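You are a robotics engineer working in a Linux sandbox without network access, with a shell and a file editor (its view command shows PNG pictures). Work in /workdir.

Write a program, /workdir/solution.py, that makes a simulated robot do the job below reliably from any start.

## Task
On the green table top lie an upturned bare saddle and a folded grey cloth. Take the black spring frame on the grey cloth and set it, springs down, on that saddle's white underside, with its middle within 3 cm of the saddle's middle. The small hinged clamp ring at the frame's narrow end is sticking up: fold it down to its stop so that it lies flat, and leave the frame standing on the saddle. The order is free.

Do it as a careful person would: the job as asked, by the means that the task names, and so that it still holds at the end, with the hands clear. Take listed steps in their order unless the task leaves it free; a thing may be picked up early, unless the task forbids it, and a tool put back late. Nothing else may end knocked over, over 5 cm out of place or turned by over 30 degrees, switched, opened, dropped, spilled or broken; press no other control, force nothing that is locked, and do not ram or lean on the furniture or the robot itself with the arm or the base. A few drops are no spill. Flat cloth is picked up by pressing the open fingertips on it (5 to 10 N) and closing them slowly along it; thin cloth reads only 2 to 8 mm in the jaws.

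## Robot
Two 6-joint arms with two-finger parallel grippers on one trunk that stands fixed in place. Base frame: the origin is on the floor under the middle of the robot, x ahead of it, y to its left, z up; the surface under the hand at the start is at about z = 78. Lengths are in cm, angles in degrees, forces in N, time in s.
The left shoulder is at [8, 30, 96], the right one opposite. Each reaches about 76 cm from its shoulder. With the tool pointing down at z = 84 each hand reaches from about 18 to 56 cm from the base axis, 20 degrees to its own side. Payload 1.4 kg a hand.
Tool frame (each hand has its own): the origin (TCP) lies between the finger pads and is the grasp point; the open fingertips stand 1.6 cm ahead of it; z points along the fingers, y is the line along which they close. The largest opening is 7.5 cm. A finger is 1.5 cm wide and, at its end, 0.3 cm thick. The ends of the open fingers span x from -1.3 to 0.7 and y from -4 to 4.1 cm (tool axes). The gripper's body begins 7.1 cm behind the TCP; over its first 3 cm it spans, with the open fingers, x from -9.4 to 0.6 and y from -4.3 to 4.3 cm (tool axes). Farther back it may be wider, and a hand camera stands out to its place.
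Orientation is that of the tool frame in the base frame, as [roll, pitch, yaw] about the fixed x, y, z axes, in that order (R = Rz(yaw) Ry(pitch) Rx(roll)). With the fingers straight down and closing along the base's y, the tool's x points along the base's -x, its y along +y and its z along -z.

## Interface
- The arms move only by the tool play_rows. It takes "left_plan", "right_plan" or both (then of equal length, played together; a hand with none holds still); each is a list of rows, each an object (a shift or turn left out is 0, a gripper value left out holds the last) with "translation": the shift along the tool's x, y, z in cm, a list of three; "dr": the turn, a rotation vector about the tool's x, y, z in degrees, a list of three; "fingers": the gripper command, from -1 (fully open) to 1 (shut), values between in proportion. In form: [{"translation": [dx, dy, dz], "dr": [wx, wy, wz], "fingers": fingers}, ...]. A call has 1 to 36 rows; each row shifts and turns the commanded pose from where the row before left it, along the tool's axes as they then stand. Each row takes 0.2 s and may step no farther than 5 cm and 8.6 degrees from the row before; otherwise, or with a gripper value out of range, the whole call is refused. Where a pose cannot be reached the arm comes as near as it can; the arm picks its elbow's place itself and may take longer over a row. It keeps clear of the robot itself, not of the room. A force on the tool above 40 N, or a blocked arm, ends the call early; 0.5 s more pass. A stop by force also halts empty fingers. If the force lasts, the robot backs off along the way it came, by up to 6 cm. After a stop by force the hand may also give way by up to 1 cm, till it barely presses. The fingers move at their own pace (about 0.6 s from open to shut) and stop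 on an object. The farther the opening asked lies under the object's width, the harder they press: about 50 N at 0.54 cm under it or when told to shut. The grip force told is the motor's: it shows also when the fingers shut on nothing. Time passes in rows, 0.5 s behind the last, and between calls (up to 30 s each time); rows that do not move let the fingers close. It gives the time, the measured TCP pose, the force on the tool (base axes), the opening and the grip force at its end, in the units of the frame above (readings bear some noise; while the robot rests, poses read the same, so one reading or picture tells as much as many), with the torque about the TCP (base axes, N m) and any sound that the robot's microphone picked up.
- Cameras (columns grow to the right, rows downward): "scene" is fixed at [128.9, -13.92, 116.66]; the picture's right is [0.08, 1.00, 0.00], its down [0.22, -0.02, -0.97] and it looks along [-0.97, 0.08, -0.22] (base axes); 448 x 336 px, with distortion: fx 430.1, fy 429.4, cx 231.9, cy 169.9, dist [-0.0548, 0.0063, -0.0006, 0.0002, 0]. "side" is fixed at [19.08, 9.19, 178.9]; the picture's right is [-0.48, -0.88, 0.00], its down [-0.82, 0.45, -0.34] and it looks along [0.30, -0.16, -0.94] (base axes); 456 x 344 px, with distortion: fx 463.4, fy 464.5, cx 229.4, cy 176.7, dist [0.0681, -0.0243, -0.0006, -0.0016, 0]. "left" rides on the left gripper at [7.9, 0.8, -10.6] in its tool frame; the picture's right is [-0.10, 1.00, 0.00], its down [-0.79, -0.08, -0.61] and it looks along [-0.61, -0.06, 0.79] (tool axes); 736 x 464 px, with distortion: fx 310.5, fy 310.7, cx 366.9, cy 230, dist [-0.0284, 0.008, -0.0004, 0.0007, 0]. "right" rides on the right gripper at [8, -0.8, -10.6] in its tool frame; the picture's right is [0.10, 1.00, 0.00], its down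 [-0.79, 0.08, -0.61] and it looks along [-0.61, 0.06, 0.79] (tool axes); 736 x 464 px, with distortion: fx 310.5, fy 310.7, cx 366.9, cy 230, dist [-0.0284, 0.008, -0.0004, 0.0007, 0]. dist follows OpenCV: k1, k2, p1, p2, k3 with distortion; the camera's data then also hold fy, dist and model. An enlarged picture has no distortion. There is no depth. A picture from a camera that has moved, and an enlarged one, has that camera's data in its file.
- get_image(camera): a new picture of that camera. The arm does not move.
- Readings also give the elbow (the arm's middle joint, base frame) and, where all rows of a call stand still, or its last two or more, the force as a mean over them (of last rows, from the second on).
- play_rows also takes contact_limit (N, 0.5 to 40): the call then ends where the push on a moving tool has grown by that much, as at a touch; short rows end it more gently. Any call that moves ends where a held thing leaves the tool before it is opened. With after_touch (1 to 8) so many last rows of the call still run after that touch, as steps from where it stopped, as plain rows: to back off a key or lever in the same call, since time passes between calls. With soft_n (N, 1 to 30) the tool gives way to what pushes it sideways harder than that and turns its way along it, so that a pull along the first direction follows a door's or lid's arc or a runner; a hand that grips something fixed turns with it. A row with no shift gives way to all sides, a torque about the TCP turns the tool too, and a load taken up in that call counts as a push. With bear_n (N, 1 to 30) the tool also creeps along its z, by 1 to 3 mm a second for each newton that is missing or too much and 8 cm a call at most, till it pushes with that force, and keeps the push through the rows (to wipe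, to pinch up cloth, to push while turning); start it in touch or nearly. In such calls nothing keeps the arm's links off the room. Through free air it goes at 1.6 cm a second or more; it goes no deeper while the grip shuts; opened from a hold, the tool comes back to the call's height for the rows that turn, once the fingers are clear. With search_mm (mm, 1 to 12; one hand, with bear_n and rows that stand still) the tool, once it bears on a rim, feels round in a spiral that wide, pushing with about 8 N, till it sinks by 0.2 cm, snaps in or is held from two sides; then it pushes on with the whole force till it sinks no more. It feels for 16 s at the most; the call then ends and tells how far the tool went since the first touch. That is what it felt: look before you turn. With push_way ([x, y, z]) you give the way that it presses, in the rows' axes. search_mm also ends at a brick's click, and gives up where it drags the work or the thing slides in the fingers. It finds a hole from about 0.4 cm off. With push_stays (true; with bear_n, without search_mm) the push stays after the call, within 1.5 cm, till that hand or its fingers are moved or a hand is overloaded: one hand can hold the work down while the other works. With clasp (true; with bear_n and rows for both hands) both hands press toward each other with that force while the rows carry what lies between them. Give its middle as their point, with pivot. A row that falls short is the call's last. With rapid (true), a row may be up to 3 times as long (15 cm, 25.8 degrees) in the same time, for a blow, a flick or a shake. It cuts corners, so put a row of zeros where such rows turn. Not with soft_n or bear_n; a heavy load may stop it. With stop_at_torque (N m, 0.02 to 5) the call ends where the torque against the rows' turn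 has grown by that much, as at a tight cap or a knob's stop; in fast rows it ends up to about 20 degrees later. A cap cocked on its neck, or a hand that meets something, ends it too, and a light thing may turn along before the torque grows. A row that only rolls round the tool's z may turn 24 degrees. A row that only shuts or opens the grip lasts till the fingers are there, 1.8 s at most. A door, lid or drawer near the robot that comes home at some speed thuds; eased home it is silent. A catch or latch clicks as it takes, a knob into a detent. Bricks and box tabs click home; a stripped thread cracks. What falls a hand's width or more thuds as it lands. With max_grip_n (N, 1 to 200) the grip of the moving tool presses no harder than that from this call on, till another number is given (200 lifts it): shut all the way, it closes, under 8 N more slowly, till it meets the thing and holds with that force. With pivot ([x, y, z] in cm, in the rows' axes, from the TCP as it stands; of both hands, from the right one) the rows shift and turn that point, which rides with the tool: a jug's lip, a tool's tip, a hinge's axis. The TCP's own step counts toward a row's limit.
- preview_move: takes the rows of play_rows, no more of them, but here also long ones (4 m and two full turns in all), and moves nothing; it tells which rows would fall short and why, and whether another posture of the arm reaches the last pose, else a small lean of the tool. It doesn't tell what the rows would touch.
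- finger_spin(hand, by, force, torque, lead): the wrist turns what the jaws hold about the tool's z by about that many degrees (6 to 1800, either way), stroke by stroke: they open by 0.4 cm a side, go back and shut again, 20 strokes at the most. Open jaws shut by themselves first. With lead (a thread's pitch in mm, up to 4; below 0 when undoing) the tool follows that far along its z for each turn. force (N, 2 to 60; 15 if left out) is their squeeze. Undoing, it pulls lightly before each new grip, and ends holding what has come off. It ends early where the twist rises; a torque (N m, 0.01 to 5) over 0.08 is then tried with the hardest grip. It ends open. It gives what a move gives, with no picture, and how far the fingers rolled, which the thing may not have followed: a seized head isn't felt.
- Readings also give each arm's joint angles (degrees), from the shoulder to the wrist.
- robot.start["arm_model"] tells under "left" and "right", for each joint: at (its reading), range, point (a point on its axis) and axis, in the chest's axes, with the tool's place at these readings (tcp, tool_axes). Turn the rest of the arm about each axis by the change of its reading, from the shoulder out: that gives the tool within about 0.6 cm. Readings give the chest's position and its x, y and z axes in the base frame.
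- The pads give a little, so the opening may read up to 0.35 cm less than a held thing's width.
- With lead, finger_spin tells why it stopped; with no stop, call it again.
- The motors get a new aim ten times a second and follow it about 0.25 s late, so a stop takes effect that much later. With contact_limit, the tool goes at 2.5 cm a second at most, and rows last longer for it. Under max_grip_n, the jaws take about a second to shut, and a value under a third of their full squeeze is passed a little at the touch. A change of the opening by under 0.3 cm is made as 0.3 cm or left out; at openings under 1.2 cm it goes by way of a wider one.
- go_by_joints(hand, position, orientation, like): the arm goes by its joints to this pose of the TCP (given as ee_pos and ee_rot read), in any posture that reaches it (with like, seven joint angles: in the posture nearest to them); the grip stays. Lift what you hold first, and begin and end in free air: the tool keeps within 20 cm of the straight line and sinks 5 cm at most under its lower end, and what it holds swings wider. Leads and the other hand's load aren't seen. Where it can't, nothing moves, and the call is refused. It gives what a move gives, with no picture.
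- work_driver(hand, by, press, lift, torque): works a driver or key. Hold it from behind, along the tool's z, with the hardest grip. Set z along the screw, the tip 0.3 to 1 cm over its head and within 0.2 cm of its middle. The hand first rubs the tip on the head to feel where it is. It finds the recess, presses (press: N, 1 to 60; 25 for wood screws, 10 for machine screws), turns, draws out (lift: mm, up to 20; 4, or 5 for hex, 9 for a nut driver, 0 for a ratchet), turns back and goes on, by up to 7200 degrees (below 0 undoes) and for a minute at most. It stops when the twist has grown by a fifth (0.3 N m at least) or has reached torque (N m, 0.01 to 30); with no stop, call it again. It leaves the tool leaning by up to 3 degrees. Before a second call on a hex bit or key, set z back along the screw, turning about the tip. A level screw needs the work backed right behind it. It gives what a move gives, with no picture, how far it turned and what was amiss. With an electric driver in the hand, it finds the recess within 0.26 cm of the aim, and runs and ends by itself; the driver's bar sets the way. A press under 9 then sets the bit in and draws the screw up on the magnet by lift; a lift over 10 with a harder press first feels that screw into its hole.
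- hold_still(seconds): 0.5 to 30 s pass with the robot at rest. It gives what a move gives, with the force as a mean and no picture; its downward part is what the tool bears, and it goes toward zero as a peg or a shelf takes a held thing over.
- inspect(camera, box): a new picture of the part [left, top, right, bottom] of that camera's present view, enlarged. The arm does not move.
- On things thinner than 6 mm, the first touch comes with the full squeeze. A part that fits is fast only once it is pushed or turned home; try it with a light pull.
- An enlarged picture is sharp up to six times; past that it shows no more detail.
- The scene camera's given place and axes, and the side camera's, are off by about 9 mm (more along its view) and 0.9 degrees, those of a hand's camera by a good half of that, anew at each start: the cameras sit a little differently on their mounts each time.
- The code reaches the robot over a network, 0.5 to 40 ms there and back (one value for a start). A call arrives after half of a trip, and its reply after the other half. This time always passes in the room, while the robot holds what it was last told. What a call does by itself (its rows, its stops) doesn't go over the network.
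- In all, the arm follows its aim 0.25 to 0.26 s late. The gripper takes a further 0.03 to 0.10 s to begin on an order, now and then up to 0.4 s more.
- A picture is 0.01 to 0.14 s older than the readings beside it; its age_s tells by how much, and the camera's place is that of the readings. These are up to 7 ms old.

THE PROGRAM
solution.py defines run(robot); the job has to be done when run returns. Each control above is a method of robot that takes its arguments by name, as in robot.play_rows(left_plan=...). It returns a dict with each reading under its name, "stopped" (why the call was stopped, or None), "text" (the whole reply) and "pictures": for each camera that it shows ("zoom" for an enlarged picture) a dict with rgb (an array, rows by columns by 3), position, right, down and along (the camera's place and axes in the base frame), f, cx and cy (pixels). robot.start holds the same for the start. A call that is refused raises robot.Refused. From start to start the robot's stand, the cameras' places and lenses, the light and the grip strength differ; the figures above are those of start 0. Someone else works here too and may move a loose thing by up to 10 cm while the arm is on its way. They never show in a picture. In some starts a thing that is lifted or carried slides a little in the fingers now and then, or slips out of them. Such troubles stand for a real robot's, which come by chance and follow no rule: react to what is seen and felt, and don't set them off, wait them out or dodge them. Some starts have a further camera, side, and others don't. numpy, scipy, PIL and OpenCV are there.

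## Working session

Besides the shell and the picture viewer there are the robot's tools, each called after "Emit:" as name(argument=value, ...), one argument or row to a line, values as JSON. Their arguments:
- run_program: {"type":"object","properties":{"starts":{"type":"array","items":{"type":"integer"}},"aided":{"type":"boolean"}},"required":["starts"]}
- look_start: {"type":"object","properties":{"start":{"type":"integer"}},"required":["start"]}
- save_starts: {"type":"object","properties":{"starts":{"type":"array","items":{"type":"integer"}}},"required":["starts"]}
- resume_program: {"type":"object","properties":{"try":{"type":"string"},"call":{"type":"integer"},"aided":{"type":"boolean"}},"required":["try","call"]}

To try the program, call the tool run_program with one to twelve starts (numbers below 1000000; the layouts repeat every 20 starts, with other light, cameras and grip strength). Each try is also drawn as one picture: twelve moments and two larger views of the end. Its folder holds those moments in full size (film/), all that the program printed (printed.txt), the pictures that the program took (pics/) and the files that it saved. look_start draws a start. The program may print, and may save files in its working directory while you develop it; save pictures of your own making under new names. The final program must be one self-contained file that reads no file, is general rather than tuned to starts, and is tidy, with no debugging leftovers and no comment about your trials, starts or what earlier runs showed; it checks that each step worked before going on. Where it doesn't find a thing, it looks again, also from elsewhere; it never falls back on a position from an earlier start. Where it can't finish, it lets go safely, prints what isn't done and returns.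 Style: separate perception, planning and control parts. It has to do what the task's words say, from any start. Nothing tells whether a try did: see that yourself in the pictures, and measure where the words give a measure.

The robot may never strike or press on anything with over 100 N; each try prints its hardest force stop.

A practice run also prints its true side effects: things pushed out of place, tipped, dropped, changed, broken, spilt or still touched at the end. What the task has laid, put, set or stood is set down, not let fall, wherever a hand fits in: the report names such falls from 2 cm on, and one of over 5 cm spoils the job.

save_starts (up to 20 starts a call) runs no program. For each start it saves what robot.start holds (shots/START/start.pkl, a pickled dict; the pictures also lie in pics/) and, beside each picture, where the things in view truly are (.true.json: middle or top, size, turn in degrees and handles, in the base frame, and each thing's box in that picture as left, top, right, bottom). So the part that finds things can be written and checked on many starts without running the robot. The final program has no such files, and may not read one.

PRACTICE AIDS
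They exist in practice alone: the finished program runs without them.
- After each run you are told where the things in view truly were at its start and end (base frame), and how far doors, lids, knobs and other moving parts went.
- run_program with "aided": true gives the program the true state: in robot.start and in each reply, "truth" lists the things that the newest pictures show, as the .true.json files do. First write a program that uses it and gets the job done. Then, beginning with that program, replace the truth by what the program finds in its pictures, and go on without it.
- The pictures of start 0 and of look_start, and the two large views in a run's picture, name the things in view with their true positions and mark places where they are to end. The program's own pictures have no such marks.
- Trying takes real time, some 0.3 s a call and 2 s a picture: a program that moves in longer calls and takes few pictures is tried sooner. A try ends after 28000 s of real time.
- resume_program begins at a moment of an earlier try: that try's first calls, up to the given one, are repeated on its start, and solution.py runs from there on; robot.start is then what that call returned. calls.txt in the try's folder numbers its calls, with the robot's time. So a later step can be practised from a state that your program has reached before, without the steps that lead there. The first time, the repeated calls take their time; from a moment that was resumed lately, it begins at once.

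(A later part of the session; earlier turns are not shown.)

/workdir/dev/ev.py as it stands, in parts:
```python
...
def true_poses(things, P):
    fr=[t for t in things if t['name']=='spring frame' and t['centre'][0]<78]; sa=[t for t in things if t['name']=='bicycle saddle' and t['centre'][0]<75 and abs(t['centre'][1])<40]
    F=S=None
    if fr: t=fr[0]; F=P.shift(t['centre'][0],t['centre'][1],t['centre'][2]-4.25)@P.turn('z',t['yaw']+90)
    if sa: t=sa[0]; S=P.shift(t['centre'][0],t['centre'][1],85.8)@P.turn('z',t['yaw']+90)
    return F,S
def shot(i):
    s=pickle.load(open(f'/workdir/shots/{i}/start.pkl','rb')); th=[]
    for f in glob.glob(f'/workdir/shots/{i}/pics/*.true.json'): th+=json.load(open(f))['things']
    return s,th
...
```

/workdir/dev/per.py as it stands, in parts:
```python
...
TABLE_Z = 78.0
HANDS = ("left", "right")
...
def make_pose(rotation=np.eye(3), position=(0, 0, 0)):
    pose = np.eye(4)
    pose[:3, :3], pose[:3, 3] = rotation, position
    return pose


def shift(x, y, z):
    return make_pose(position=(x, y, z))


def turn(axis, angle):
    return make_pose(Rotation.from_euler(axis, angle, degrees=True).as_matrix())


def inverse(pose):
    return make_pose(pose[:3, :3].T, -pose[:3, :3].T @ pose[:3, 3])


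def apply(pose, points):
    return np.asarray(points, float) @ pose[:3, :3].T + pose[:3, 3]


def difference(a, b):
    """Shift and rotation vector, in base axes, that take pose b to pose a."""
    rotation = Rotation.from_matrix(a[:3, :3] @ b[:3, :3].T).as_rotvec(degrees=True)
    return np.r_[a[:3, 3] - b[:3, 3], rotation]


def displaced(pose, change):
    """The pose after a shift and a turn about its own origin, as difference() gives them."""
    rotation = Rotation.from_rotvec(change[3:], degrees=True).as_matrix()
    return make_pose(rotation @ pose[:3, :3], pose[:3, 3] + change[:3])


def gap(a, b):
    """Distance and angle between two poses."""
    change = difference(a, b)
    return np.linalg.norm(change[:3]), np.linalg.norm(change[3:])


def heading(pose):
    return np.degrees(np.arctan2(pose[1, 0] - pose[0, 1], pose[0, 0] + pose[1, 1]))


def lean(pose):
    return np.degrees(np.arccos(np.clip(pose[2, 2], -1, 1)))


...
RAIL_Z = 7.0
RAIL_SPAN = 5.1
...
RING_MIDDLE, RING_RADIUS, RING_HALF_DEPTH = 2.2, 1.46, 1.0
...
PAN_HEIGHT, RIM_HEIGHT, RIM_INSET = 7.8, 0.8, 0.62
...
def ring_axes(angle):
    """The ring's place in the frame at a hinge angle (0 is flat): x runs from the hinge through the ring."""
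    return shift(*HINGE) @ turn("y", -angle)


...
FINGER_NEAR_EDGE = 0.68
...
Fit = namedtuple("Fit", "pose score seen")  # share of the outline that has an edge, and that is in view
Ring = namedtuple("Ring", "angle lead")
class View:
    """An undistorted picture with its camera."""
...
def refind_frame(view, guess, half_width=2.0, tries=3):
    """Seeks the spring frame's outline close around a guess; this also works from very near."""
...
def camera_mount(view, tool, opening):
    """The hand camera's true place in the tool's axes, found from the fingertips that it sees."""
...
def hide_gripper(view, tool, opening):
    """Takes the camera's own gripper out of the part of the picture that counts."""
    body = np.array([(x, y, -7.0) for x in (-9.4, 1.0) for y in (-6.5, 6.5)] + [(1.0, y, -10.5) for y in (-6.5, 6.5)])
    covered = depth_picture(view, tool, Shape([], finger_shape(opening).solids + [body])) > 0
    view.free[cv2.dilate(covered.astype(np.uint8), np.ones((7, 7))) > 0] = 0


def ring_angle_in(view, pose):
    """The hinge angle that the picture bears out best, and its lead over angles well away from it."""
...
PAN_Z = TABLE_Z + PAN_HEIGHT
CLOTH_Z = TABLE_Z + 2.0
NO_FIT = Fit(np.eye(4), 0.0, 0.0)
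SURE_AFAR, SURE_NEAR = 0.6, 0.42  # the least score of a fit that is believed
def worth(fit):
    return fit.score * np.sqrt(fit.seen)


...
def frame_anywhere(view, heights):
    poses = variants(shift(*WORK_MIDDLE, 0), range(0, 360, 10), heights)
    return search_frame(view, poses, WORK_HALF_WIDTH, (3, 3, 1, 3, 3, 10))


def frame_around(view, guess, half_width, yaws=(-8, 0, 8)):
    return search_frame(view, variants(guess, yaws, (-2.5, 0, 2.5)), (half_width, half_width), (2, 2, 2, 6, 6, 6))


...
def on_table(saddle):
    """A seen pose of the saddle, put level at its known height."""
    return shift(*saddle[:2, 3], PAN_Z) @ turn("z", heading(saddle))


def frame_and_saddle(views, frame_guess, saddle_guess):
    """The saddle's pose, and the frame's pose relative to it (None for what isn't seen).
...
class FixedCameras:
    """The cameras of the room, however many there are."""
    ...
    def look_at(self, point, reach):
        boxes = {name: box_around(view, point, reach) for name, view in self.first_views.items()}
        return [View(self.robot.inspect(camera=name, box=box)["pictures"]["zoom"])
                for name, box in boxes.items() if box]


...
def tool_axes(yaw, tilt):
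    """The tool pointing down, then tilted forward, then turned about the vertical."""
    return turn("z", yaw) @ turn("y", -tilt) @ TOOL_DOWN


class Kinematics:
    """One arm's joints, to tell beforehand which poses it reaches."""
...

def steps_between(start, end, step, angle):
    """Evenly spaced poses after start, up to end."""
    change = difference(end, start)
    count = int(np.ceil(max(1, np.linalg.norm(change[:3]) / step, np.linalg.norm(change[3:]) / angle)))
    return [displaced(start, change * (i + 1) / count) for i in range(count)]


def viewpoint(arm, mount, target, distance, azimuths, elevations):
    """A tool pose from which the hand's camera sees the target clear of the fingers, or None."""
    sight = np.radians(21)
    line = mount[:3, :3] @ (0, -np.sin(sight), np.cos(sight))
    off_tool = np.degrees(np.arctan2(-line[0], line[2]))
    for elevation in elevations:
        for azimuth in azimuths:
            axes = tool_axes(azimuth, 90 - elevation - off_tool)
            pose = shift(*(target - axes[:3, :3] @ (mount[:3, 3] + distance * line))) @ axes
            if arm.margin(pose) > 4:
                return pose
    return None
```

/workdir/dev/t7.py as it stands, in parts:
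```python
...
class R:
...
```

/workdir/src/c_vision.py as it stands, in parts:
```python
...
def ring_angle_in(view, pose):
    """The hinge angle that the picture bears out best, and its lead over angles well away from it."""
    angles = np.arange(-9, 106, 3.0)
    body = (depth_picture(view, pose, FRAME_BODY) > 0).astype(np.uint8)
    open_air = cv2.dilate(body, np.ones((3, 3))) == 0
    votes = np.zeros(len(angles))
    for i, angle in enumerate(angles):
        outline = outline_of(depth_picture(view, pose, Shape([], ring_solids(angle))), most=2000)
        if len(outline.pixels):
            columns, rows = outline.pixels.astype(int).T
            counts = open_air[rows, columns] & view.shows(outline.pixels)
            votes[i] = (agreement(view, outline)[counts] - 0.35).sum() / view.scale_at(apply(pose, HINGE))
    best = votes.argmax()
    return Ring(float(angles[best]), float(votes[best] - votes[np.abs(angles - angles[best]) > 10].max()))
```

```bash
cd /workdir; python3 - <<'E'
s=open('src/e_plan.py').read()
s=s.replace('''def steps_between(''','''def steps_between(''')
old=s[s.index("def viewpoint("):]
new='''def viewpoint(hand, target, distance, azimuths, elevations):
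    """A tool pose from which the hand's camera sees the target clear of the fingers, or None."""
    mount, sight = hand.mount.pose, np.radians(20)
    line = mount[:3, :3] @ (0, -np.sin(sight), np.cos(sight))
    off_tool = np.degrees(np.arctan2(-line[0], line[2]))
    for azimuth in azimuths:
        for elevation in elevations:
            axes = tool_axes(azimuth, 90 - elevation - off_tool)
            pose = shift(*(target - axes[:3, :3] @ (mount[:3, 3] + distance * line))) @ axes
            if hand.arm.margin(pose) > 4:
                return pose
    return None


def frame_viewpoint(hand, frame, offsets=(0, 20, -20, 40, -40, 70, -70)):
    """Where a hand looks at the frame, from as nearly behind it as it can."""
    middle = apply(frame, (0, 0, 4))
    azimuths = [heading(frame) + offset for offset in offsets] + [hand.arm.bearing(middle)]
    return viewpoint(hand, middle, 28, azimuths, (37, 30))


def saddle_viewpoint(hand, saddle):
    """Where a hand watches the saddle from its own side, out of the other hand's way."""
    azimuths = [-hand.side * azimuth for azimuth in (45, 35, 25, 10)]
    return viewpoint(hand, apply(saddle, (0, 0, 4)), 42, azimuths, (33, 27))


def parking_place(hand):
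    return shift(35, 38 * hand.side, 98) @ tool_axes(0, 10)


def sag(hand, pose):
    """How far a command has to lead the tool, near a pose, to bear the frame's weight."""
    bearing = np.radians(hand.arm.bearing(pose[:3, 3]))
    x, y = np.cos(bearing), np.sin(bearing)
    return np.array([1.6 * x, 1.6 * y, 3.5, 6.5 * y, -6.5 * x, 0])


class FoldPlan:
    """Poses of the shut fingers, in the frame's axes, that fold the ring.

    A steep ring is pushed over with the fingertips in its hole. That loses its lever toward the
    end, so the last part is pressed down with the fingers' underside on the ring's far edge.
    """

    STEEP = 36

    def __init__(self, yaw):
        self.axes = tool_axes(yaw, 47)

    def behind(self, angle, distance):
        return shift(*apply(ring_axes(angle), (2.7, 0, distance))) @ self.axes @ shift(-0.15, 0, -1.5)

    def over(self, angle, overlap, height):
        edge = apply(ring_axes(angle), (RING_MIDDLE + RING_RADIUS, 0, RING_HALF_DEPTH)) + (0, 0, height)
        return shift(*edge) @ self.axes @ shift(-FINGER_NEAR_EDGE, 0, overlap - 1.5)

    def ready(self, angle):
        return self.behind(angle, 3.4) if angle > self.STEEP else self.over(angle, 0.7, 2.6)

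    def push(self, angle):
        return [self.behind(stop, 0.5) for stop in np.linspace(angle, 12, 6)]

    def press(self, angle):
        return [self.over(angle, 0.8, 0.2), self.over(0, 1.2, 0)]


def plan_fold(hands, frame):
    """The hand that folds the ring, and its plan; None if the ring is out of reach."""
    for yaw in (0, 15, -15, 30, -30):
        plan = FoldPlan(yaw)
        poses = [frame @ pose for pose in (plan.ready(80), plan.ready(0), plan.over(0, 1.2, 0))]
        margins = [min(map(hand.arm.margin, poses)) for hand in hands]
        if max(margins) > 4:
            return hands[int(np.argmax(margins))], plan
    return None


# The saddle's studs have the springs' pattern. Turned a little, the springs stand between them.
SEATS = (shift(-0.3, -0.2, 0) @ turn("z", -27), shift(-0.3, 0.2, 0) @ turn("z", 27))
HOVER = 4.5
APPROACH = (shift(-6, 0, 6), shift(-3, 0, 2.2))

CarryPlan = namedtuple("CarryPlan", "hand grasp seat")  # the tool on the frame, the frame on the saddle


def clear_of_saddle(hand, tool, saddle):
    """Whether the hand's camera and the lower corners of its body keep off the saddle and the table."""
    points = apply(tool, [hand.mount.pose[:3, 3], (1, 5, -7), (1, -5, -7)])
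    x, y, z = apply(inverse(saddle), points).T
    return np.all((points[:, 2] > TABLE_Z + 4) & ((z > RIM_HEIGHT + 3.5) | (np.hypot(x / 18, y / 15.5) > 1)))


def plan_carry(hands, frame, saddle):
    """The hand, grasp and seat with the most room at the joints' limits; None if nothing is in reach."""
    best, most = None, 0.0
    for tilt in (58, 63, 68, 50):
        grasp = shift(-2.2, 0, RAIL_Z) @ tool_axes(0, tilt)
        for hand in hands:
            if not clear_of_saddle(hand, frame @ grasp, saddle):
                continue
            lifted = shift(*frame[:2, 3], PAN_Z + HOVER) @ turn("z", heading(frame))
            for seat in SEATS:
                loaded = [place @ grasp for place in (lifted, saddle @ shift(0, 0, HOVER) @ seat)]
                poses = [frame @ grasp, frame @ APPROACH[0] @ grasp, saddle @ seat @ grasp]
                margin = min(map(hand.arm.margin, poses + [displaced(pose, sag(hand, pose)) for pose in loaded]))
                if margin > most:
                    best, most = CarryPlan(hand, grasp, seat), margin
        if most > 7:
            break
    return best


'''
s=s.replace(old,new)
open('src/e_plan.py','w').write(s)
E
cat > src/f_control.py <<'E'
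# ----------------------------------------------------------------------------------------------
# Control: one hand
# ----------------------------------------------------------------------------------------------

OPEN, SHUT = -1.0, 1.0
TRAVEL_Z = 96.0


class Setback(Exception):
    """A step didn't work out; the job goes on from a fresh look."""


class Hand:
    """One arm with its gripper and camera.

    The joints are soft, so the commanded pose (aim) is kept apart from the measured one. What the
    camera sees is off by the same error as the arm's readings, so the two are used together.
    """

    def __init__(self, robot, name):
        self.robot, self.name = robot, name
        self.side = 1 if name == "left" else -1
        self.arm = Kinematics(robot.start, name)
        self.readings = robot.start
        self.aim = self.pose
        self.given_mount = inverse(self.pose) @ View(robot.start["pictures"][name]).pose
        self.mount = Fit(self.given_mount, 0.4, 1.0)
        self.calibrate(robot.start["pictures"][name])

    @property
    def pose(self):
        rotation = Rotation.from_euler("xyz", self.readings[f"{self.name}_ee_rot"], degrees=True)
        return make_pose(rotation.as_matrix(), self.readings[f"{self.name}_ee_pos"])

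    @property
    def opening(self):
        return self.readings[f"{self.name}_width"]

    @property
    def holds_frame(self):
        return RAIL_SPAN - 0.5 < self.opening < RAIL_SPAN + 0.9

    def play(self, rows):
        self.readings = self.robot.play_rows(**{f"{self.name}_plan": rows})

    def grip(self, fingers):
        self.play([{"fingers": fingers}])

    def command(self, poses, step=3.5, angle=7.0):
        """Steps the commanded pose through poses."""
        aims = [self.aim]
        for pose in poses:
            aims += steps_between(aims[-1], pose, step, angle)
        for first in range(1, len(aims), 36):
            trail, rows = difference(self.aim, self.pose), []
            for aim in aims[first:first + 36]:
                row = inverse(self.aim) @ aim
                rows.append({"translation": row[:3, 3].tolist(),
                             "dr": Rotation.from_matrix(row[:3, :3]).as_rotvec(degrees=True).tolist()})
                self.aim = aim
            self.play(rows)
            if self.readings["stopped"]:
                self.aim = self.pose
                raise Setback(self.readings["stopped"])
            if "out of reach" in self.readings["text"]:
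                self.aim = displaced(self.pose, trail)
                raise Setback(f"the {self.name} hand fell short of a pose")

    def follow(self, poses, step=3.5, angle=7.0):
        """Moves the tool through poses, allowing for how far it now trails its command."""
        trail = difference(self.aim, self.pose)
        self.command([displaced(pose, trail) for pose in poses], step, angle)

    def settle(self, pose, within=0.25):
        """Corrects what is left of the way to a pose."""
        for _ in range(3):
            distance, angle = gap(pose, self.pose)
            if distance < within and angle < 6 * within:
                break
            self.command([displaced(self.aim, 0.8 * difference(pose, self.pose))], 1.5, 3)

    def travel(self, pose):
        """Goes to a pose high over the work, rising first if the tool is low."""
        if np.any(np.greater(gap(pose, self.aim), (0.5, 2))):
            rise = TRAVEL_Z - self.pose[2, 3]
            self.command(([shift(0, 0, rise) @ self.pose] if rise > 2 else []) + [pose])

    def calibrate(self, picture):
        """Finds how the camera sits on the hand, unless an earlier picture showed that better."""
        view = View(picture)
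        mount = camera_mount(view, view.pose @ inverse(self.given_mount), self.opening)
        if mount.score > self.mount.score:
            self.mount = mount

    def view(self, picture):
        """A picture of this hand's camera, set right for how the camera sits, without the gripper."""
        view = View(picture)
        tool = view.pose @ inverse(self.given_mount)
        view.pose = tool @ self.mount.pose
        hide_gripper(view, tool, self.opening)
        return view

    def look(self):
        picture = self.robot.get_image(camera=self.name)["pictures"][self.name]
        if self.mount.score < 0.7 and self.opening > 7:
            self.calibrate(picture)
        return self.view(picture)


E
cat > src/g_job.py <<'E'
# ----------------------------------------------------------------------------------------------
# Control: the job
# ----------------------------------------------------------------------------------------------

ROUNDS = 12
FLAT = 4.0  # the largest reading of the ring's angle that counts as flat


class Job:
    def __init__(self, robot):
        self.hands = [Hand(robot, name) for name in HANDS]
        self.cameras = FixedCameras(robot)
        self.frame = self.saddle = None
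        self.ring_flat = self.frame_seated = False

    def other(self, hand):
        return self.hands[1 - self.hands.index(hand)]

    def park(self, *hands):
        for hand in hands:
            hand.travel(parking_place(hand))

    def all_views(self):
        """Pictures of the table: first from the fixed cameras, then from one hand after the other."""
        yield self.cameras.look()
        for hand in self.hands:
            self.park(self.other(hand))
            for y in (15, -10):
                post = viewpoint(hand, np.array([54, hand.side * y, 82]), 42, [-hand.side * 30, 0], (38, 32))
                if post is not None:
                    hand.travel(post)
                    yield [hand.look()]
        self.park(*self.hands)

    def locate(self, finder, name):
        for views in self.all_views():
            best = max(map(finder, views), key=worth, default=NO_FIT)
            if worth(best) >= SURE_AFAR:
                return best.pose
        raise Setback(f"the {name} wasn't found")

    def survey(self, heights):
        self.saddle = on_table(self.locate(saddle_anywhere, "saddle"))
        self.frame = self.locate(lambda view: frame_anywhere(view, heights), "spring frame")

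    def examine(self, hand):
        """Looks at the frame with a hand's own camera; gives the ring's angle."""
        self.park(self.other(hand))
        for offsets in ((0, 20, -20, 40, -40), (25, -25, 45, -45)):
            post = frame_viewpoint(hand, self.frame, offsets)
            if post is None:
                continue
            hand.travel(post)
            view = hand.look()
            fit = frame_around(view, self.frame, 6)
            if worth(fit) < SURE_NEAR:
                fit = frame_around(view, self.frame, 14, range(-40, 41, 8))
            if worth(fit) >= SURE_NEAR:
                self.frame = fit.pose
                return ring_angle_in(view, fit.pose)
        raise Setback("the spring frame isn't where it was seen")

    def approach(self, hand, pose):
        """Goes to a pose beside the frame and looks from there, till the frame is where it is expected."""
        for _ in range(3):
            hand.command([self.frame @ pose], 2.5, 6)
            hand.settle(self.frame @ pose)
            view = hand.look()
            fit = refind_frame(view, self.frame)
            if fit.score < SURE_NEAR:
                raise Setback("the spring frame has moved")
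            moved = gap(fit.pose, self.frame)[0]
            self.frame = fit.pose
            if moved < 1.2:
                break
        hand.settle(self.frame @ pose)
        return view

    def fold_ring(self, hand, plan, angle):
        hand.grip(SHUT)
        for _ in range(6):
            view = self.approach(hand, plan.ready(angle))
            expected, angle = angle, ring_angle_in(view, self.frame).angle
            if angle <= FLAT:
                self.ring_flat = True
                break
            if angle > plan.STEEP:
                hand.command([self.frame @ plan.ready(angle)], 2, 5)
                hand.follow([self.frame @ pose for pose in plan.push(angle)], 0.6)
                hand.command([self.frame @ plan.behind(35, 4.5)], 1)
                angle = 27
            elif expected <= plan.STEEP:
                hand.follow([self.frame @ pose for pose in plan.press(angle)], 0.5)
                hand.command([displaced(hand.aim, -0.6 * sag(hand, hand.pose))], 0.5)
                hand.command([shift(0, 0, 3.5) @ hand.pose], 1)
                angle = 0
        hand.command([self.frame @ shift(-2, 0, 3) @ plan.ready(angle)])
        hand.grip(OPEN)

    def pick_up(self, hand, grasp):
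        """Takes the frame by its rails and lifts it over the saddle's rim; gives its pose in the tool's axes."""
        self.approach(hand, APPROACH[0] @ grasp)
        hand.follow([self.frame @ APPROACH[1] @ grasp], 2)
        hand.follow([self.frame @ grasp], 1)
        hand.settle(self.frame @ grasp, 0.35)
        hand.grip(SHUT)
        if not hand.holds_frame:
            raise Setback("the fingers missed the rails")
        held = inverse(hand.pose) @ self.frame
        lifted = shift(*self.frame[:2, 3], PAN_Z + HOVER) @ turn("z", heading(self.frame)) @ inverse(held)
        hand.command([displaced(pose, sag(hand, pose)) for pose in (hand.pose, lifted)], 1.8, 3.5)
        return held

    def line_up(self, hand, held, seat):
        """Brings the frame over its seat by what the other cameras see; gives the tool's pose on the seat."""
        watcher = self.other(hand)
        for attempt in range(5):
            hover = self.saddle @ shift(0, 0, HOVER) @ seat @ inverse(held)
            hand.follow([hover], 2.5, 5)
            hand.settle(hover, 0.3)
            saddle, relative = self.compare(watcher, hand.pose @ held)
            if not hand.holds_frame:
                raise Setback("the frame has left the fingers")
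            if relative is None:
                continue
            held = inverse(hand.pose) @ saddle @ relative
            distance, angle = gap(relative, shift(0, 0, HOVER) @ seat)
            if distance < 1.2 and angle < 5:
                return saddle @ seat @ inverse(held)
        raise Setback("the frame couldn't be lined up with the saddle")

    def compare(self, watcher, frame):
        """Looks at the saddle and a frame near it with the fixed cameras and the free hand's."""
        post = saddle_viewpoint(watcher, self.saddle)
        views = []
        if post is not None:
            watcher.travel(post)
            views.append(watcher.look())
        views += self.cameras.look_at(apply(self.saddle, (0, 0, 4)), 28)
        saddle, relative = frame_and_saddle(views, frame, self.saddle)
        if saddle is not None:
            self.saddle = saddle
        return saddle, relative

    def set_down(self, hand, pose):
        """Lowers the held frame till what lies under it has all its weight."""
        hand.follow([pose], 1)
        for _ in range(5):
            height = hand.pose[2, 3]
            hand.command([shift(0, 0, -0.9) @ hand.pose], 0.9, 2)
            if height - hand.pose[2, 3] < 0.25:
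                break

    def let_go(self, hand):
        hand.grip(OPEN)
        ahead = hand.pose[:2, 2] / max(np.linalg.norm(hand.pose[:2, 2]), 0.3)
        hand.command([shift(*(-back * ahead), up) @ hand.pose for back, up in ((1, 2.5), (5, 7))], 1.5)

    def carry(self, plan):
        hand = plan.hand
        held = self.pick_up(hand, plan.grasp)
        self.set_down(hand, self.line_up(hand, held, plan.seat))
        self.frame = self.saddle @ plan.seat
        self.let_go(hand)
        self.park(hand)
        return self.check_seat(self.other(hand))

    def check_seat(self, watcher):
        _, relative = self.compare(watcher, self.frame)
        self.frame_seated = relative is not None and np.hypot(*relative[:2, 3]) < 2 and lean(relative) < 7
        if relative is not None:
            self.frame = self.saddle @ relative

    def advance(self):
        """Looks how things stand and does the next thing that is missing."""
        folding = plan_fold(self.hands, self.frame)
        if folding is None:
            raise Setback("the ring is out of reach")
        ring = self.examine(folding[0])
        self.ring_flat = ring.lead > 0.8 and ring.angle <= FLAT
        if not self.ring_flat:
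            self.fold_ring(*folding, ring.angle if ring.lead > 0.8 and ring.angle < 25 else 80)
        if self.ring_flat and not self.frame_seated:
            plan = plan_carry(self.hands, self.frame, self.saddle)
            if plan is None:
                raise Setback("no hand reaches both the frame and the saddle")
            self.examine(plan.hand)
            self.ring_flat = False
            self.carry(plan)

    def withdraw(self):
        for hand in self.hands:
            if hand.holds_frame:
                self.set_down(hand, hand.pose)
            if gap(hand.pose, self.frame)[0] < 16:
                self.let_go(hand)
            hand.grip(OPEN)
        self.park(*self.hands)

    def work(self):
        heights = (CLOTH_Z - 0.5,)
        for _ in range(ROUNDS):
            try:
                if self.frame is None:
                    self.survey(heights)
                self.advance()
            except Setback as setback:
                print(f"Looking again: {setback}")
                self.withdraw()
                self.frame, heights = None, (TABLE_Z, CLOTH_Z, PAN_Z)
            if self.ring_flat and self.frame_seated:
                break
        self.park(*self.hands)


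def run(robot):
    job = Job(robot)
    job.work()
    if not job.ring_flat:
        print("Not done: the clamp ring isn't folded flat.")
    if not job.frame_seated:
        print("Not done: the spring frame doesn't stand in the middle of the saddle.")
E
cat > dev/wrap.py <<'E'


# ---- dev wrap
import pickle as _pk, time as _tm, traceback as _tb
np.set_printoptions(precision=2,suppress=True,linewidth=200)
_out=[None]; _st={}
def _pr(*a): print(*a,file=_out[0],flush=True)
class _Log:
    def __init__(s,robot): s._r=robot; s.start=robot.start; s.Refused=robot.Refused; s.log=[('start',{},robot.start)]
    def __getattr__(s,n):
        f=getattr(s._r,n)
        def g(**kw):
            r=f(**kw); s.log.append((n,kw,r))
            if n=='play_rows':
                h='left' if 'left_plan' in kw else 'right'
                _pr(f"   #{len(s.log)-1} t={r['t']} {h[0]} {len(kw[h+'_plan'])} rows -> {r[h+'_ee_pos']} w={r[h+'_width']}",r['stopped'] or '', 'SHORT' if 'out of reach' in r['text'] else '', r.get('sound',''))
            else:
                o=''
                if 'truth' in r:
                    th=r['truth']; th=th['things'] if isinstance(th,dict) else th
                    for t in th:
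                        if t['name'] in('spring frame','seat post clamp','bicycle saddle','folded cleaning cloth') and t['centre'][0]<78 and abs(t['centre'][1])<45:
                            v=t.get('now') if 'now' in t else (t['centre'],t.get('yaw'),t.get('tilt'))
                            if _st.get(t['name'])!=v: o+=f" TRUE {t['name'][:6]} {v}"
                            _st[t['name']]=v
                _pr(f"   #{len(s.log)-1} {n} {kw.get('camera','')}{o}")
            return r
        return g
def _fmt(x):
    if isinstance(x,Fit): return f'Fit({x.score:.2f} seen {x.seen:.2f} {_fmt(x.pose)})'
    if isinstance(x,Ring): return f'Ring({x.angle} {x.lead:.1f})'
    if isinstance(x,np.ndarray) and x.shape==(4,4): return f'{x[:3,3]} hd {heading(x):.1f} lean {lean(x):.1f}'
    if isinstance(x,Hand): return x.name
    if isinstance(x,CarryPlan): return f'{x.hand.name} tilt {180-lean(x.grasp):.0f} seat {heading(x.seat):.0f}'
    if isinstance(x,tuple): return '('+', '.join(map(_fmt,x))+')'
    if isinstance(x,(FoldPlan,View)): return ''
    return str(x)
def _spy(n):
    f=globals()[n]
    def g(*a,**k):
        t=_tm.process_time(); r=f(*a,**k); _pr(f'  {n}: {_fmt(r)} [{_tm.process_time()-t:.1f}s]'); return r
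    globals()[n]=g
for _n in 'frame_anywhere frame_around saddle_anywhere saddle_around refind_frame ring_angle_in frame_and_saddle plan_carry plan_fold camera_mount'.split(): _spy(_n)
def _spym(n):
    f=getattr(Job,n)
    def g(*a,**k):
        _pr(n.upper())
        try: return f(*a,**k)
        except Setback as e: _pr('SETBACK',n,e); raise
    setattr(Job,n,g)
for _n in [n for n,v in vars(Job).items() if callable(v) and n not in('other','__init__','all_views','work')]: _spym(_n)
_run=run
def run(robot):
    w=_Log(robot); _out[0]=open('log.txt','w')
    try: _run(w)
    except BaseException: _pr(_tb.format_exc()); raise
    finally: _pk.dump(w.log,open('log.pkl','wb'))
E
cat > dev/build.sh <<'E'
cd /workdir; cat src/[a-g]_*.py > dev/per.py
if [ "$1" = final ]; then cp dev/per.py solution.py; else cat dev/per.py dev/wrap.py > solution.py; fi
python3 -m pyflakes dev/per.py 2>/dev/null; python3 -c "import ast;ast.parse(open('solution.py').read())"
E
sh dev/build.sh; python3 - <<'E'
import sys; sys.path.insert(0,'/workdir/dev')
import per as P; from ev import *
from t7 import R
for i in (0,2,4):
    s,th=shot(i); F,S=true_poses(th,P); H=[P.Hand(R(s),h) for h in P.HANDS]
    t=time.time(); p=P.plan_carry(H,F,S); f=P.plan_fold(H,F); g=P.plan_fold(H,S@p.seat)
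    print(p.hand.name,180-P.lean(p.grasp),P.heading(p.seat),f[0].name,g[0].name,P.heading(g[1].axes),time.time()-t,[h.arm.margin(P.parking_place(h)) for h in H])
E
```

```text
left 58.0 -27.0 left right 0.0 0.172135591506958 [20.965504606138623, 20.978621855258012]
left 58.0 -27.0 left right 0.0 0.25574755668640137 [20.996581324248126, 20.997185583810563]
left 58.0 -27.0 left right 15.000000000000002 0.3197596073150635 [20.928199709296436, 20.9183300570907]
```

Emit:
run_program(
  starts=[0,5,13],
  aided=true,
)

```text
start 0: the program ran to its end; ended at 115 s after 89 calls; force stops 0; side effects: none; picture: runs/009_start0/film.png
truly, at the start (base frame, cm): spring frame middle [51.9, 13.0, 84.3], turned -90.0 degrees; bicycle saddle middle [50.9, -17.6, 82.4], turned -111.0 degrees; seat post clamp middle [53.6, 13.0, 89.3], turned to 80.0 degrees (shut 0.0, open 100.0); flange nut middle [46.0, -31.6, 78.3], turned -50.0 degrees; flange nut middle [50.1, -36.6, 78.3], turned -21.0 degrees; flange nut middle [52.0, -33.7, 78.3], turned -67.0 degrees; flange nut middle [52.2, -35.0, 78.3], turned -44.0 degrees; flange nut middle [53.9, -32.0, 78.3], turned -90.0 degrees; folded cleaning cloth middle [52.0, 13.0, 79.0], turned -90.0 degrees; torn bag of nuts middle [67.2, -38.7, 79.4]; water bottle middle [62.9, -65.0, 81.0], turned -53.0 degrees; bottle cap middle [54.3, -71.6, 81.0], turned -53.0 degrees
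truly, at the end (base frame, cm): spring frame middle [49.7, -17.0, 90.1], turned -140.0 degrees; bicycle saddle middle [50.9, -17.6, 82.4], turned -111.0 degrees; seat post clamp middle [51.7, -19.5, 93.3], turned to 2.0 degrees (shut 0.0, open 100.0); flange nut middle [46.0, -31.6, 78.3], turned -50.0 degrees; flange nut middle [50.1, -36.6, 78.3], turned -21.0 degrees; flange nut middle [52.2, -35.0, 78.3], turned -44.0 degrees; flange nut middle [52.0, -33.7, 78.3], turned -67.0 degrees; flange nut middle [53.9, -32.0, 78.3], turned -90.0 degrees; folded cleaning cloth middle [52.0, 13.0, 79.0], turned -90.0 degrees; torn bag of nuts middle [67.2, -38.7, 79.4]; bottle cap middle [54.3, -71.6, 81.0], turned -53.0 degrees; water bottle middle [62.9, -65.0, 81.0], turned -53.0 degrees
truly, parts that move: seat post clamp turns from 0 (shut) to 100 (open) degrees: 80 at the start, 2 to 80 on the way, 2 at the end; seat post clamp turns from 0 (shut) to 100 (open) degrees: 26.5 at the start, 11.9 to 26.5 on the way, 11.9 at the end; seat post clamp turns from 0 (shut) to 100 (open) degrees: -0 at the start, -0 to -0 on the way, -0 at the end; seat post clamp turns from 0 (shut) to 100 (open) degrees: -0 at the start, -0 to -0 on the way, -0 at the end; seat post clamp turns from 0 (shut) to 100 (open) degrees: 11.9 at the start, 5.9 to 11.9 on the way, 5.9 at the end; seat post clamp turns from 0 (shut) to 100 (open) degrees: 5.9 at the start, 2.2 to 5.9 on the way, 2.2 at the end; seat post clamp turns from 0 (shut) to 100 (open) degrees: 2.2 at the start, 2.2 to 2.2 on the way, 2.2 at the end

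start 5: the program ran to its end; ended at 96 s after 72 calls; force stops 0; side effects: none; picture: runs/009_start5/film.png
truly, at the start (base frame, cm): spring frame middle [56.9, 13.0, 84.3], turned -90.0 degrees; bicycle saddle middle [55.9, -17.6, 82.4], turned -111.0 degrees; seat post clamp middle [58.6, 13.0, 89.3], turned to 80.0 degrees (shut 0.0, open 100.0); flange nut middle [51.0, -31.6, 78.3], turned -50.0 degrees; flange nut middle [55.1, -36.6, 78.3], turned -21.0 degrees; flange nut middle [57.0, -33.7, 78.3], turned -67.0 degrees; flange nut middle [57.2, -35.0, 78.3], turned -44.0 degrees; flange nut middle [58.9, -32.0, 78.3], turned -90.0 degrees; folded cleaning cloth middle [57.0, 13.0, 79.0], turned -90.0 degrees; torn bag of nuts middle [72.2, -38.7, 79.4]
truly, at the end (base frame, cm): spring frame middle [55.6, -17.5, 90.1], turned -135.0 degrees; bicycle saddle middle [55.9, -17.6, 82.4], turned -111.0 degrees; seat post clamp middle [57.9, -19.8, 93.3], turned to 4.3 degrees (shut 0.0, open 100.0); flange nut middle [51.0, -31.6, 78.3], turned -50.0 degrees; flange nut middle [55.1, -36.6, 78.3], turned -21.0 degrees; flange nut middle [57.0, -33.7, 78.3], turned -67.0 degrees; flange nut middle [57.2, -35.0, 78.3], turned -44.0 degrees; flange nut middle [58.9, -32.0, 78.3], turned -90.0 degrees; folded cleaning cloth middle [57.0, 13.0, 79.0], turned -90.0 degrees; torn bag of nuts middle [72.2, -38.7, 79.4]; bottle cap middle [59.3, -71.6, 81.0], turned -53.0 degrees
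truly, parts that move: seat post clamp turns from 0 (shut) to 100 (open) degrees: 80 at the start, 4.3 to 80 on the way, 4.3 at the end; seat post clamp turns from 0 (shut) to 100 (open) degrees: 33 at the start, 5.6 to 33 on the way, 5.6 at the end; seat post clamp turns from 0 (shut) to 100 (open) degrees: -0 at the start, -0 to -0 on the way, -0 at the end; seat post clamp turns from 0 (shut) to 100 (open) degrees: -0 at the start, -0 to -0 on the way, -0 at the end; seat post clamp turns from 0 (shut) to 100 (open) degrees: 5.5 at the start, 4.5 to 5.5 on the way, 4.5 at the end

start 13: the program ran to its end; ended at 102 s after 79 calls; force stops 0; side effects: none; picture: runs/009_start13/film.png
truly, at the start (base frame, cm): spring frame middle [56.9, 18.0, 84.3], turned -90.0 degrees; bicycle saddle middle [55.9, -12.6, 82.4], turned -111.0 degrees; seat post clamp middle [58.6, 18.0, 89.3], turned to 80.0 degrees (shut 0.0, open 100.0); flange nut middle [51.0, -26.6, 78.3], turned -50.0 degrees; flange nut middle [55.1, -31.6, 78.3], turned -21.0 degrees; flange nut middle [57.0, -28.7, 78.3], turned -67.0 degrees; flange nut middle [57.2, -30.0, 78.3], turned -44.0 degrees; flange nut middle [58.9, -27.0, 78.3], turned -90.0 degrees; folded cleaning cloth middle [57.0, 18.0, 79.0], turned -90.0 degrees; torn bag of nuts middle [72.2, -33.7, 79.4]; water bottle middle [67.9, -60.0, 81.0], turned -53.0 degrees; bottle cap middle [59.3, -66.6, 81.0], turned -53.0 degrees
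truly, at the end (base frame, cm): spring frame middle [55.0, -12.6, 90.1], turned -137.0 degrees; bicycle saddle middle [55.9, -12.6, 82.4], turned -111.0 degrees; seat post clamp middle [57.2, -15.0, 93.4], turned to 5.5 degrees (shut 0.0, open 100.0); flange nut middle [51.0, -26.6, 78.3], turned -50.0 degrees; flange nut middle [55.1, -31.6, 78.3], turned -21.0 degrees; flange nut middle [57.2, -30.0, 78.3], turned -44.0 degrees; flange nut middle [57.0, -28.7, 78.3], turned -67.0 degrees; flange nut middle [58.9, -27.0, 78.3], turned -90.0 degrees; folded cleaning cloth middle [57.0, 18.0, 79.0], turned -90.0 degrees; bottle cap middle [59.3, -66.6, 81.0], turned -53.0 degrees; torn bag of nuts middle [72.2, -33.7, 79.4]; water bottle middle [67.9, -60.0, 81.0], turned -53.0 degrees
truly, parts that move: seat post clamp turns from 0 (shut) to 100 (open) degrees: 80 at the start, 5.5 to 80 on the way, 5.5 at the end; seat post clamp turns from 0 (shut) to 100 (open) degrees: 35.1 at the start, 10.9 to 35.1 on the way, 10.9 at the end; seat post clamp turns from 0 (shut) to 100 (open) degrees: -0 at the start, -0 to -0 on the way, -0 at the end; seat post clamp turns from 0 (shut) to 100 (open) degrees: -0 at the start, -0 to -0 on the way, -0 at the end; seat post clamp turns from 0 (shut) to 100 (open) degrees: 10.8 at the start, 8.6 to 10.8 on the way, 8.6 at the end; seat post clamp turns from 0 (shut) to 100 (open) degrees: 8.6 at the start, 5.7 to 8.6 on the way, 5.7 at the end; seat post clamp turns from 0 (shut) to 100 (open) degrees: 5.6 at the start, 5.6 to 5.6 on the way, 5.6 at the end
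```

```bash
cd /workdir; cut -c1-190 runs/009_start13/log.txt
```

```text
  camera_mount: Fit(0.83 seen 0.28 [  7.63   0.51 -10.5 ] hd 95.6 lean 37.7) [0.1s]
  camera_mount: Fit(0.79 seen 0.23 [  8.51  -0.43 -10.53] hd 84.5 lean 37.7) [0.1s]
SURVEY
LOCATE
   #1 get_image scene TRUE spring ([56.9, 18.0, 84.3], -90.0, 0) TRUE bicycl ([55.9, -12.6, 82.4], -111.0, 0) TRUE seat p 80.0 TRUE folded ([57.0, 18.0, 79.0], -90.0, 0)
   #2 get_image side
  saddle_anywhere: Fit(0.50 seen 1.00 [ 54.32 -14.13  85.87] hd -59.8 lean 0.9) [0.7s]
  saddle_anywhere: Fit(0.89 seen 1.00 [ 55.03 -12.03  86.56] hd -19.8 lean 0.1) [1.2s]
LOCATE
   #3 get_image scene
   #4 get_image side
  frame_anywhere: Fit(0.87 seen 0.97 [56.55 17.32 79.89] hd 0.1 lean 1.0) [2.4s]
  frame_anywhere: Fit(0.90 seen 1.00 [56.04 19.04 78.8 ] hd -0.2 lean 1.5) [2.2s]
ADVANCE
  plan_fold: (left, ) [0.1s]
EXAMINE
PARK
   #5 t=8.8 r 6 rows -> [35.18, -38.08, 97.88] w=7.49   
   #6 t=11.1 l 9 rows -> [46.07, 19.24, 95.29] w=7.49   
   #7 get_image left
  frame_around: Fit(0.68 seen 1.00 [56.89 18.59 79.7 ] hd -1.3 lean 3.3) [0.7s]
  ring_angle_in: Ring(81.0 2.0) [0.3s]
FOLD_RING
   #8 t=13.3 l 1 rows -> [46.07, 19.27, 95.24] w=0.0   
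APPROACH
   #9 t=14.6 l 4 rows -> [54.12, 18.16, 91.42] w=0.0   
   #10 t=15.4 l 1 rows -> [54.51, 17.99, 91.37] w=0.0   
   #11 get_image left
  refind_frame: Fit(0.57 seen 0.73 [56.83 18.47 79.91] hd -1.2 lean 3.2) [0.7s]
   #12 t=16.9 l 1 rows -> [54.59, 17.87, 91.54] w=0.0   
  ring_angle_in: Ring(81.0 1.6) [0.3s]
   #13 t=17.9 l 1 rows -> [54.58, 17.86, 91.57] w=0.0   
   #14 t=21.5 l 15 rows -> [59.24, 17.83, 89.53] w=0.0   
   #15 t=23.2 l 6 rows -> [57.14, 17.76, 93.11] w=0.0   
APPROACH
   #16 t=24.3 l 2 rows -> [60.93, 17.43, 93.64] w=0.0   
   #17 t=25.0 l 1 rows -> [60.97, 17.62, 93.49] w=0.0   
   #18 get_image left TRUE seat p 34.9
  refind_frame: Fit(0.65 seen 0.35 [56.93 18.92 79.93] hd -0.8 lean 4.0) [0.6s]
   #19 t=26.4 l 1 rows -> [61.42, 18.02, 93.32] w=0.0   
  ring_angle_in: Ring(36.0 2.1) [0.4s]
   #20 t=29.5 l 11 rows -> [62.75, 18.21, 89.33] w=0.0   
   #21 t=31.1 l 5 rows -> [63.04, 18.2, 88.76] w=0.0   
   #22 t=33.0 l 7 rows -> [62.82, 18.18, 91.01] w=0.0   
APPROACH
   #23 t=33.7 l 1 rows -> [62.39, 18.15, 91.19] w=0.0   
   #24 t=34.5 l 1 rows -> [62.23, 18.15, 91.41] w=0.0   
   #25 t=35.2 l 1 rows -> [62.24, 18.18, 91.42] w=0.0   
   #26 t=36.0 l 1 rows -> [62.2, 18.29, 91.36] w=0.0   
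   #27 get_image left TRUE spring ([56.7, 18.0, 84.3], -90.0, 0) TRUE seat p 10.8
  refind_frame: Fit(0.53 seen 0.43 [56.73 18.61 80.02] hd -0.7 lean 3.8) [0.7s]
   #28 t=37.4 l 1 rows -> [62.23, 17.81, 92.21] w=0.0   
   #29 t=38.2 l 1 rows -> [62.08, 17.83, 92.08] w=0.0   
   #30 t=38.9 l 1 rows -> [61.92, 17.82, 91.65] w=0.0   
  ring_angle_in: Ring(9.0 2.3) [0.4s]
   #31 t=41.2 l 7 rows -> [62.34, 17.92, 90.16] w=0.0   
   #32 t=42.8 l 5 rows -> [62.24, 17.94, 89.29] w=0.0   
   #33 t=44.5 l 6 rows -> [62.13, 18.03, 91.64] w=0.0   
APPROACH
   #34 t=45.2 l 1 rows -> [62.09, 17.87, 91.23] w=0.0   
   #35 t=46.0 l 1 rows -> [62.1, 17.82, 91.44] w=0.0   
   #36 t=46.7 l 1 rows -> [61.97, 17.86, 91.86] w=0.0   
   #37 get_image left TRUE spring ([56.6, 18.0, 84.3], -90.0, 0) TRUE seat p 8.6
  refind_frame: Fit(0.52 seen 0.39 [56.48 18.6  80.15] hd -1.1 lean 3.3) [0.6s]
   #38 t=48.1 l 1 rows -> [61.72, 17.87, 92.02] w=0.0   
  ring_angle_in: Ring(6.0 2.1) [0.2s]
   #39 t=50.2 l 7 rows -> [62.07, 17.87, 90.56] w=0.0   
   #40 t=51.8 l 5 rows -> [61.8, 17.92, 89.52] w=0.0   
   #41 t=53.6 l 6 rows -> [61.72, 17.79, 92.02] w=0.0   
APPROACH
   #42 t=54.4 l 1 rows -> [61.71, 17.87, 91.79] w=0.0   
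   #43 get_image left TRUE spring ([56.5, 18.0, 84.3], -90.0, 0) TRUE seat p 5.6
  refind_frame: Fit(0.52 seen 0.39 [56.4  18.61 80.11] hd -0.9 lean 3.4) [0.7s]
  ring_angle_in: Ring(3.0 1.8) [0.4s]
   #44 t=56.4 l 2 rows -> [60.03, 17.7, 94.92] w=0.0   
   #45 t=57.6 l 1 rows -> [59.87, 17.72, 94.77] w=7.49   
  plan_carry: left tilt 58 seat -27 [0.2s]
EXAMINE
PARK
   #46 t=59.1 l 4 rows -> [46.92, 18.9, 96.7] w=7.49   
   #47 get_image left
  frame_around: Fit(0.68 seen 0.94 [56.5  18.65 79.71] hd -1.0 lean 3.3) [0.6s]
  ring_angle_in: Ring(3.0 1.8) [0.1s]
CARRY
PICK_UP
APPROACH
   #48 t=61.2 l 4 rows -> [48.69, 17.98, 92.93] w=7.49   
   #49 t=61.9 l 1 rows -> [48.51, 18.13, 92.62] w=7.49   
   #50 get_image left
  refind_frame: Fit(0.57 seen 0.83 [56.7  18.78 79.74] hd 0.3 lean 3.3) [0.7s]
   #51 t=63.8 l 3 rows -> [51.02, 18.26, 89.11] w=7.49   
   #52 t=65.3 l 5 rows -> [54.69, 18.22, 86.86] w=7.49   
   #53 t=67.0 l 1 rows -> [54.81, 18.22, 86.94] w=5.09   
   #54 t=69.3 l 9 rows -> [54.73, 18.46, 96.77] w=5.09   
LINE_UP
   #55 t=72.6 l 12 rows -> [53.65, -9.97, 98.03] w=5.09   
   #56 t=73.6 l 1 rows -> [53.43, -10.4, 97.52] w=5.09   
   #57 t=74.3 l 1 rows -> [53.4, -10.61, 97.65] w=5.09   
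COMPARE
   #58 t=76.6 r 8 rows -> [40.06, -28.3, 109.81] w=7.49   
   #59 get_image right TRUE spring ([54.2, -11.7, 94.6], -136.0, 2)
   #60 inspect scene
   #61 inspect side
  saddle_around: Fit(0.80 seen 1.00 [ 55.47 -13.38  84.73] hd -21.4 lean 2.0) [0.5s]
  frame_around: Fit(0.61 seen 1.00 [ 54.29 -12.22  89.05] hd -48.3 lean 3.9) [0.7s]
  saddle_around: Fit(0.45 seen 1.00 [ 50.79 -19.41  83.27] hd -48.3 lean 2.3) [0.3s]
  frame_around: Fit(0.35 seen 1.00 [ 53.07 -13.36  90.08] hd -46.5 lean 2.8) [0.3s]
  saddle_around: Fit(0.67 seen 1.00 [ 55.11 -12.02  86.12] hd -19.4 lean 0.3) [0.2s]
  frame_around: Fit(0.63 seen 1.00 [ 53.33 -11.39  89.25] hd -46.5 lean 2.7) [0.2s]
  frame_and_saddle: ([ 55.47 -13.38  85.8 ] hd -21.4 lean 0.0, [-1.83  0.18  4.48] hd -27.0 lean 2.6) [2.1s]
   #62 t=79.6 l 1 rows -> [54.35, -11.98, 97.42] w=5.09   
   #63 t=80.3 l 1 rows -> [54.52, -11.93, 97.72] w=5.09   
COMPARE
   #64 t=81.0 r 1 rows -> [40.48, -29.53, 109.86] w=7.49   
   #65 get_image right TRUE spring ([55.4, -13.1, 94.7], -137.0, 0)
   #66 inspect scene
   #67 inspect side
  saddle_around: Fit(0.79 seen 1.00 [ 55.64 -13.33  84.46] hd -22.0 lean 1.8) [0.4s]
  frame_around: Fit(0.60 seen 1.00 [ 55.59 -13.6   88.98] hd -48.6 lean 2.1) [0.8s]
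  saddle_around: Fit(0.45 seen 1.00 [ 50.75 -19.37  83.2 ] hd -49.8 lean 1.9) [0.1s]
  frame_around: Fit(0.34 seen 1.00 [ 54.53 -14.44  90.24] hd -46.7 lean 0.3) [0.2s]
  saddle_around: Fit(0.64 seen 1.00 [ 55.14 -11.95  86.92] hd -19.6 lean 0.3) [0.2s]
  frame_around: Fit(0.61 seen 1.00 [ 54.67 -12.52  90.14] hd -46.7 lean 0.3) [0.4s]
  frame_and_saddle: ([ 55.64 -13.33  85.8 ] hd -22.0 lean 0.0, [-0.17 -0.55  4.59] hd -26.8 lean 0.5) [2.1s]
SET_DOWN
   #68 t=84.8 l 5 rows -> [54.33, -11.57, 93.75] w=5.09   
   #69 t=86.3 l 5 rows -> [54.15, -11.43, 93.05] w=5.09   
   #70 t=87.1 l 1 rows -> [54.18, -11.39, 93.02] w=5.09   
LET_GO
   #71 t=88.0 l 1 rows -> [54.31, -11.51, 93.22] w=7.49   
   #72 t=90.2 l 8 rows -> [51.04, -8.4, 99.89] w=7.49   
PARK
   #73 t=93.5 l 14 rows -> [34.92, 37.71, 97.93] w=7.49   
CHECK_SEAT
COMPARE
   #74 get_image right TRUE spring ([55.0, -12.6, 90.1], -137.0, 0) TRUE seat p 5.5
   #75 inspect scene
   #76 inspect side
  saddle_around: Fit(0.61 seen 1.00 [ 54.85 -13.43  84.66] hd -24.8 lean 1.6) [0.2s]
  frame_around: Fit(0.74 seen 1.00 [ 54.95 -13.23  84.49] hd -49.5 lean 2.0) [0.5s]
  saddle_around: Fit(0.42 seen 1.00 [ 54.76 -13.81  85.92] hd -50.1 lean 0.8) [0.3s]
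  frame_around: Fit(0.40 seen 1.00 [ 54.38 -13.87  85.7 ] hd -46.0 lean 0.2) [0.4s]
  saddle_around: Fit(0.77 seen 1.00 [ 55.1  -12.    86.44] hd -19.7 lean 0.2) [0.3s]
  frame_around: Fit(0.90 seen 1.00 [ 54.23 -12.04  85.53] hd -46.9 lean 0.7) [0.4s]
  frame_and_saddle: ([ 55.1 -12.   85.8] hd -19.7 lean 0.0, [-0.58 -0.3   0.09] hd -26.5 lean 1.2) [2.1s]
ADVANCE
  plan_fold: (right, ) [0.1s]
EXAMINE
PARK
   #77 t=98.6 r 11 rows -> [45.85, -8.52, 103.31] w=7.49   
   #78 get_image right
  frame_around: Fit(0.66 seen 0.97 [ 55.23 -13.38  85.93] hd -49.2 lean 0.6) [0.7s]
  ring_angle_in: Ring(0.0 2.2) [0.3s]
PARK
   #79 t=102.2 r 10 rows -> [34.89, -38.04, 98.06] w=7.49   
```

```bash
cd /workdir; python3 - <<'E'
s=open('src/g_job.py').read()
s=s.replace('''                hand.follow([self.frame @ pose for pose in plan.press(angle)], 0.5)
                hand.command([displaced(hand.aim, -0.6 * sag(hand, hand.pose))], 0.5)
''','''                touch, flat = (self.frame @ pose for pose in plan.press(angle))
                hand.command([touch, shift(0, 0, -1) @ flat], 0.5)
                hand.command([displaced(hand.aim, -0.8 * sag(hand, flat))], 0.6)
''')
open('src/g_job.py','w').write(s)
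s=open('src/c_vision.py').read()
s=s.replace("angles = np.arange(-9, 106, 3.0)","angles = np.r_[-9:15:1.5, 15:106:3]")
open('src/c_vision.py','w').write(s)
s=open('dev/wrap.py').read()
s=s.replace('''_run=run
''','''_cmd=Hand.command
def _c(s,*a,**k):
    _cmd(s,*a,**k); _pr('        trail',difference(s.aim,s.pose))
Hand.command=_c
_run=run
''')
open('dev/wrap.py','w').write(s)
E
sh dev/build.sh
cat > dev/sum.py <<'E'
import sys,glob,re
for d in sorted(glob.glob(f'/workdir/runs/{sys.argv[1]}_*')):
    t=open(d+'/log.txt').read(); o=[]
    for l in t.split('\n'):
        m=re.search(r'Ring\((\S+) (\S+)\)',l)
        if m: o.append(f'r{float(m[1]):g}/{m[2]}')
        m=re.search(r'TRUE seat p (\S+)',l)
        if m: o.append(f'T{m[1]}')
        if l.startswith('SETBACK work') or l.startswith('SETBACK advance') or l.startswith('SETBACK survey'): o.append('['+l[16:90]+']')
        if l=='PICK_UP': o.append('PICK')
        m=re.search(r'frame_and_saddle: .*, (\[.*)\) \[',l)
        if m: o.append('rel'+re.sub(r' +',' ',m[1]))
        if 'Traceback' in l: o.append('CRASH')
    print(d.split('/')[-1],' '.join(o))
E
```

```text
(no output)
```

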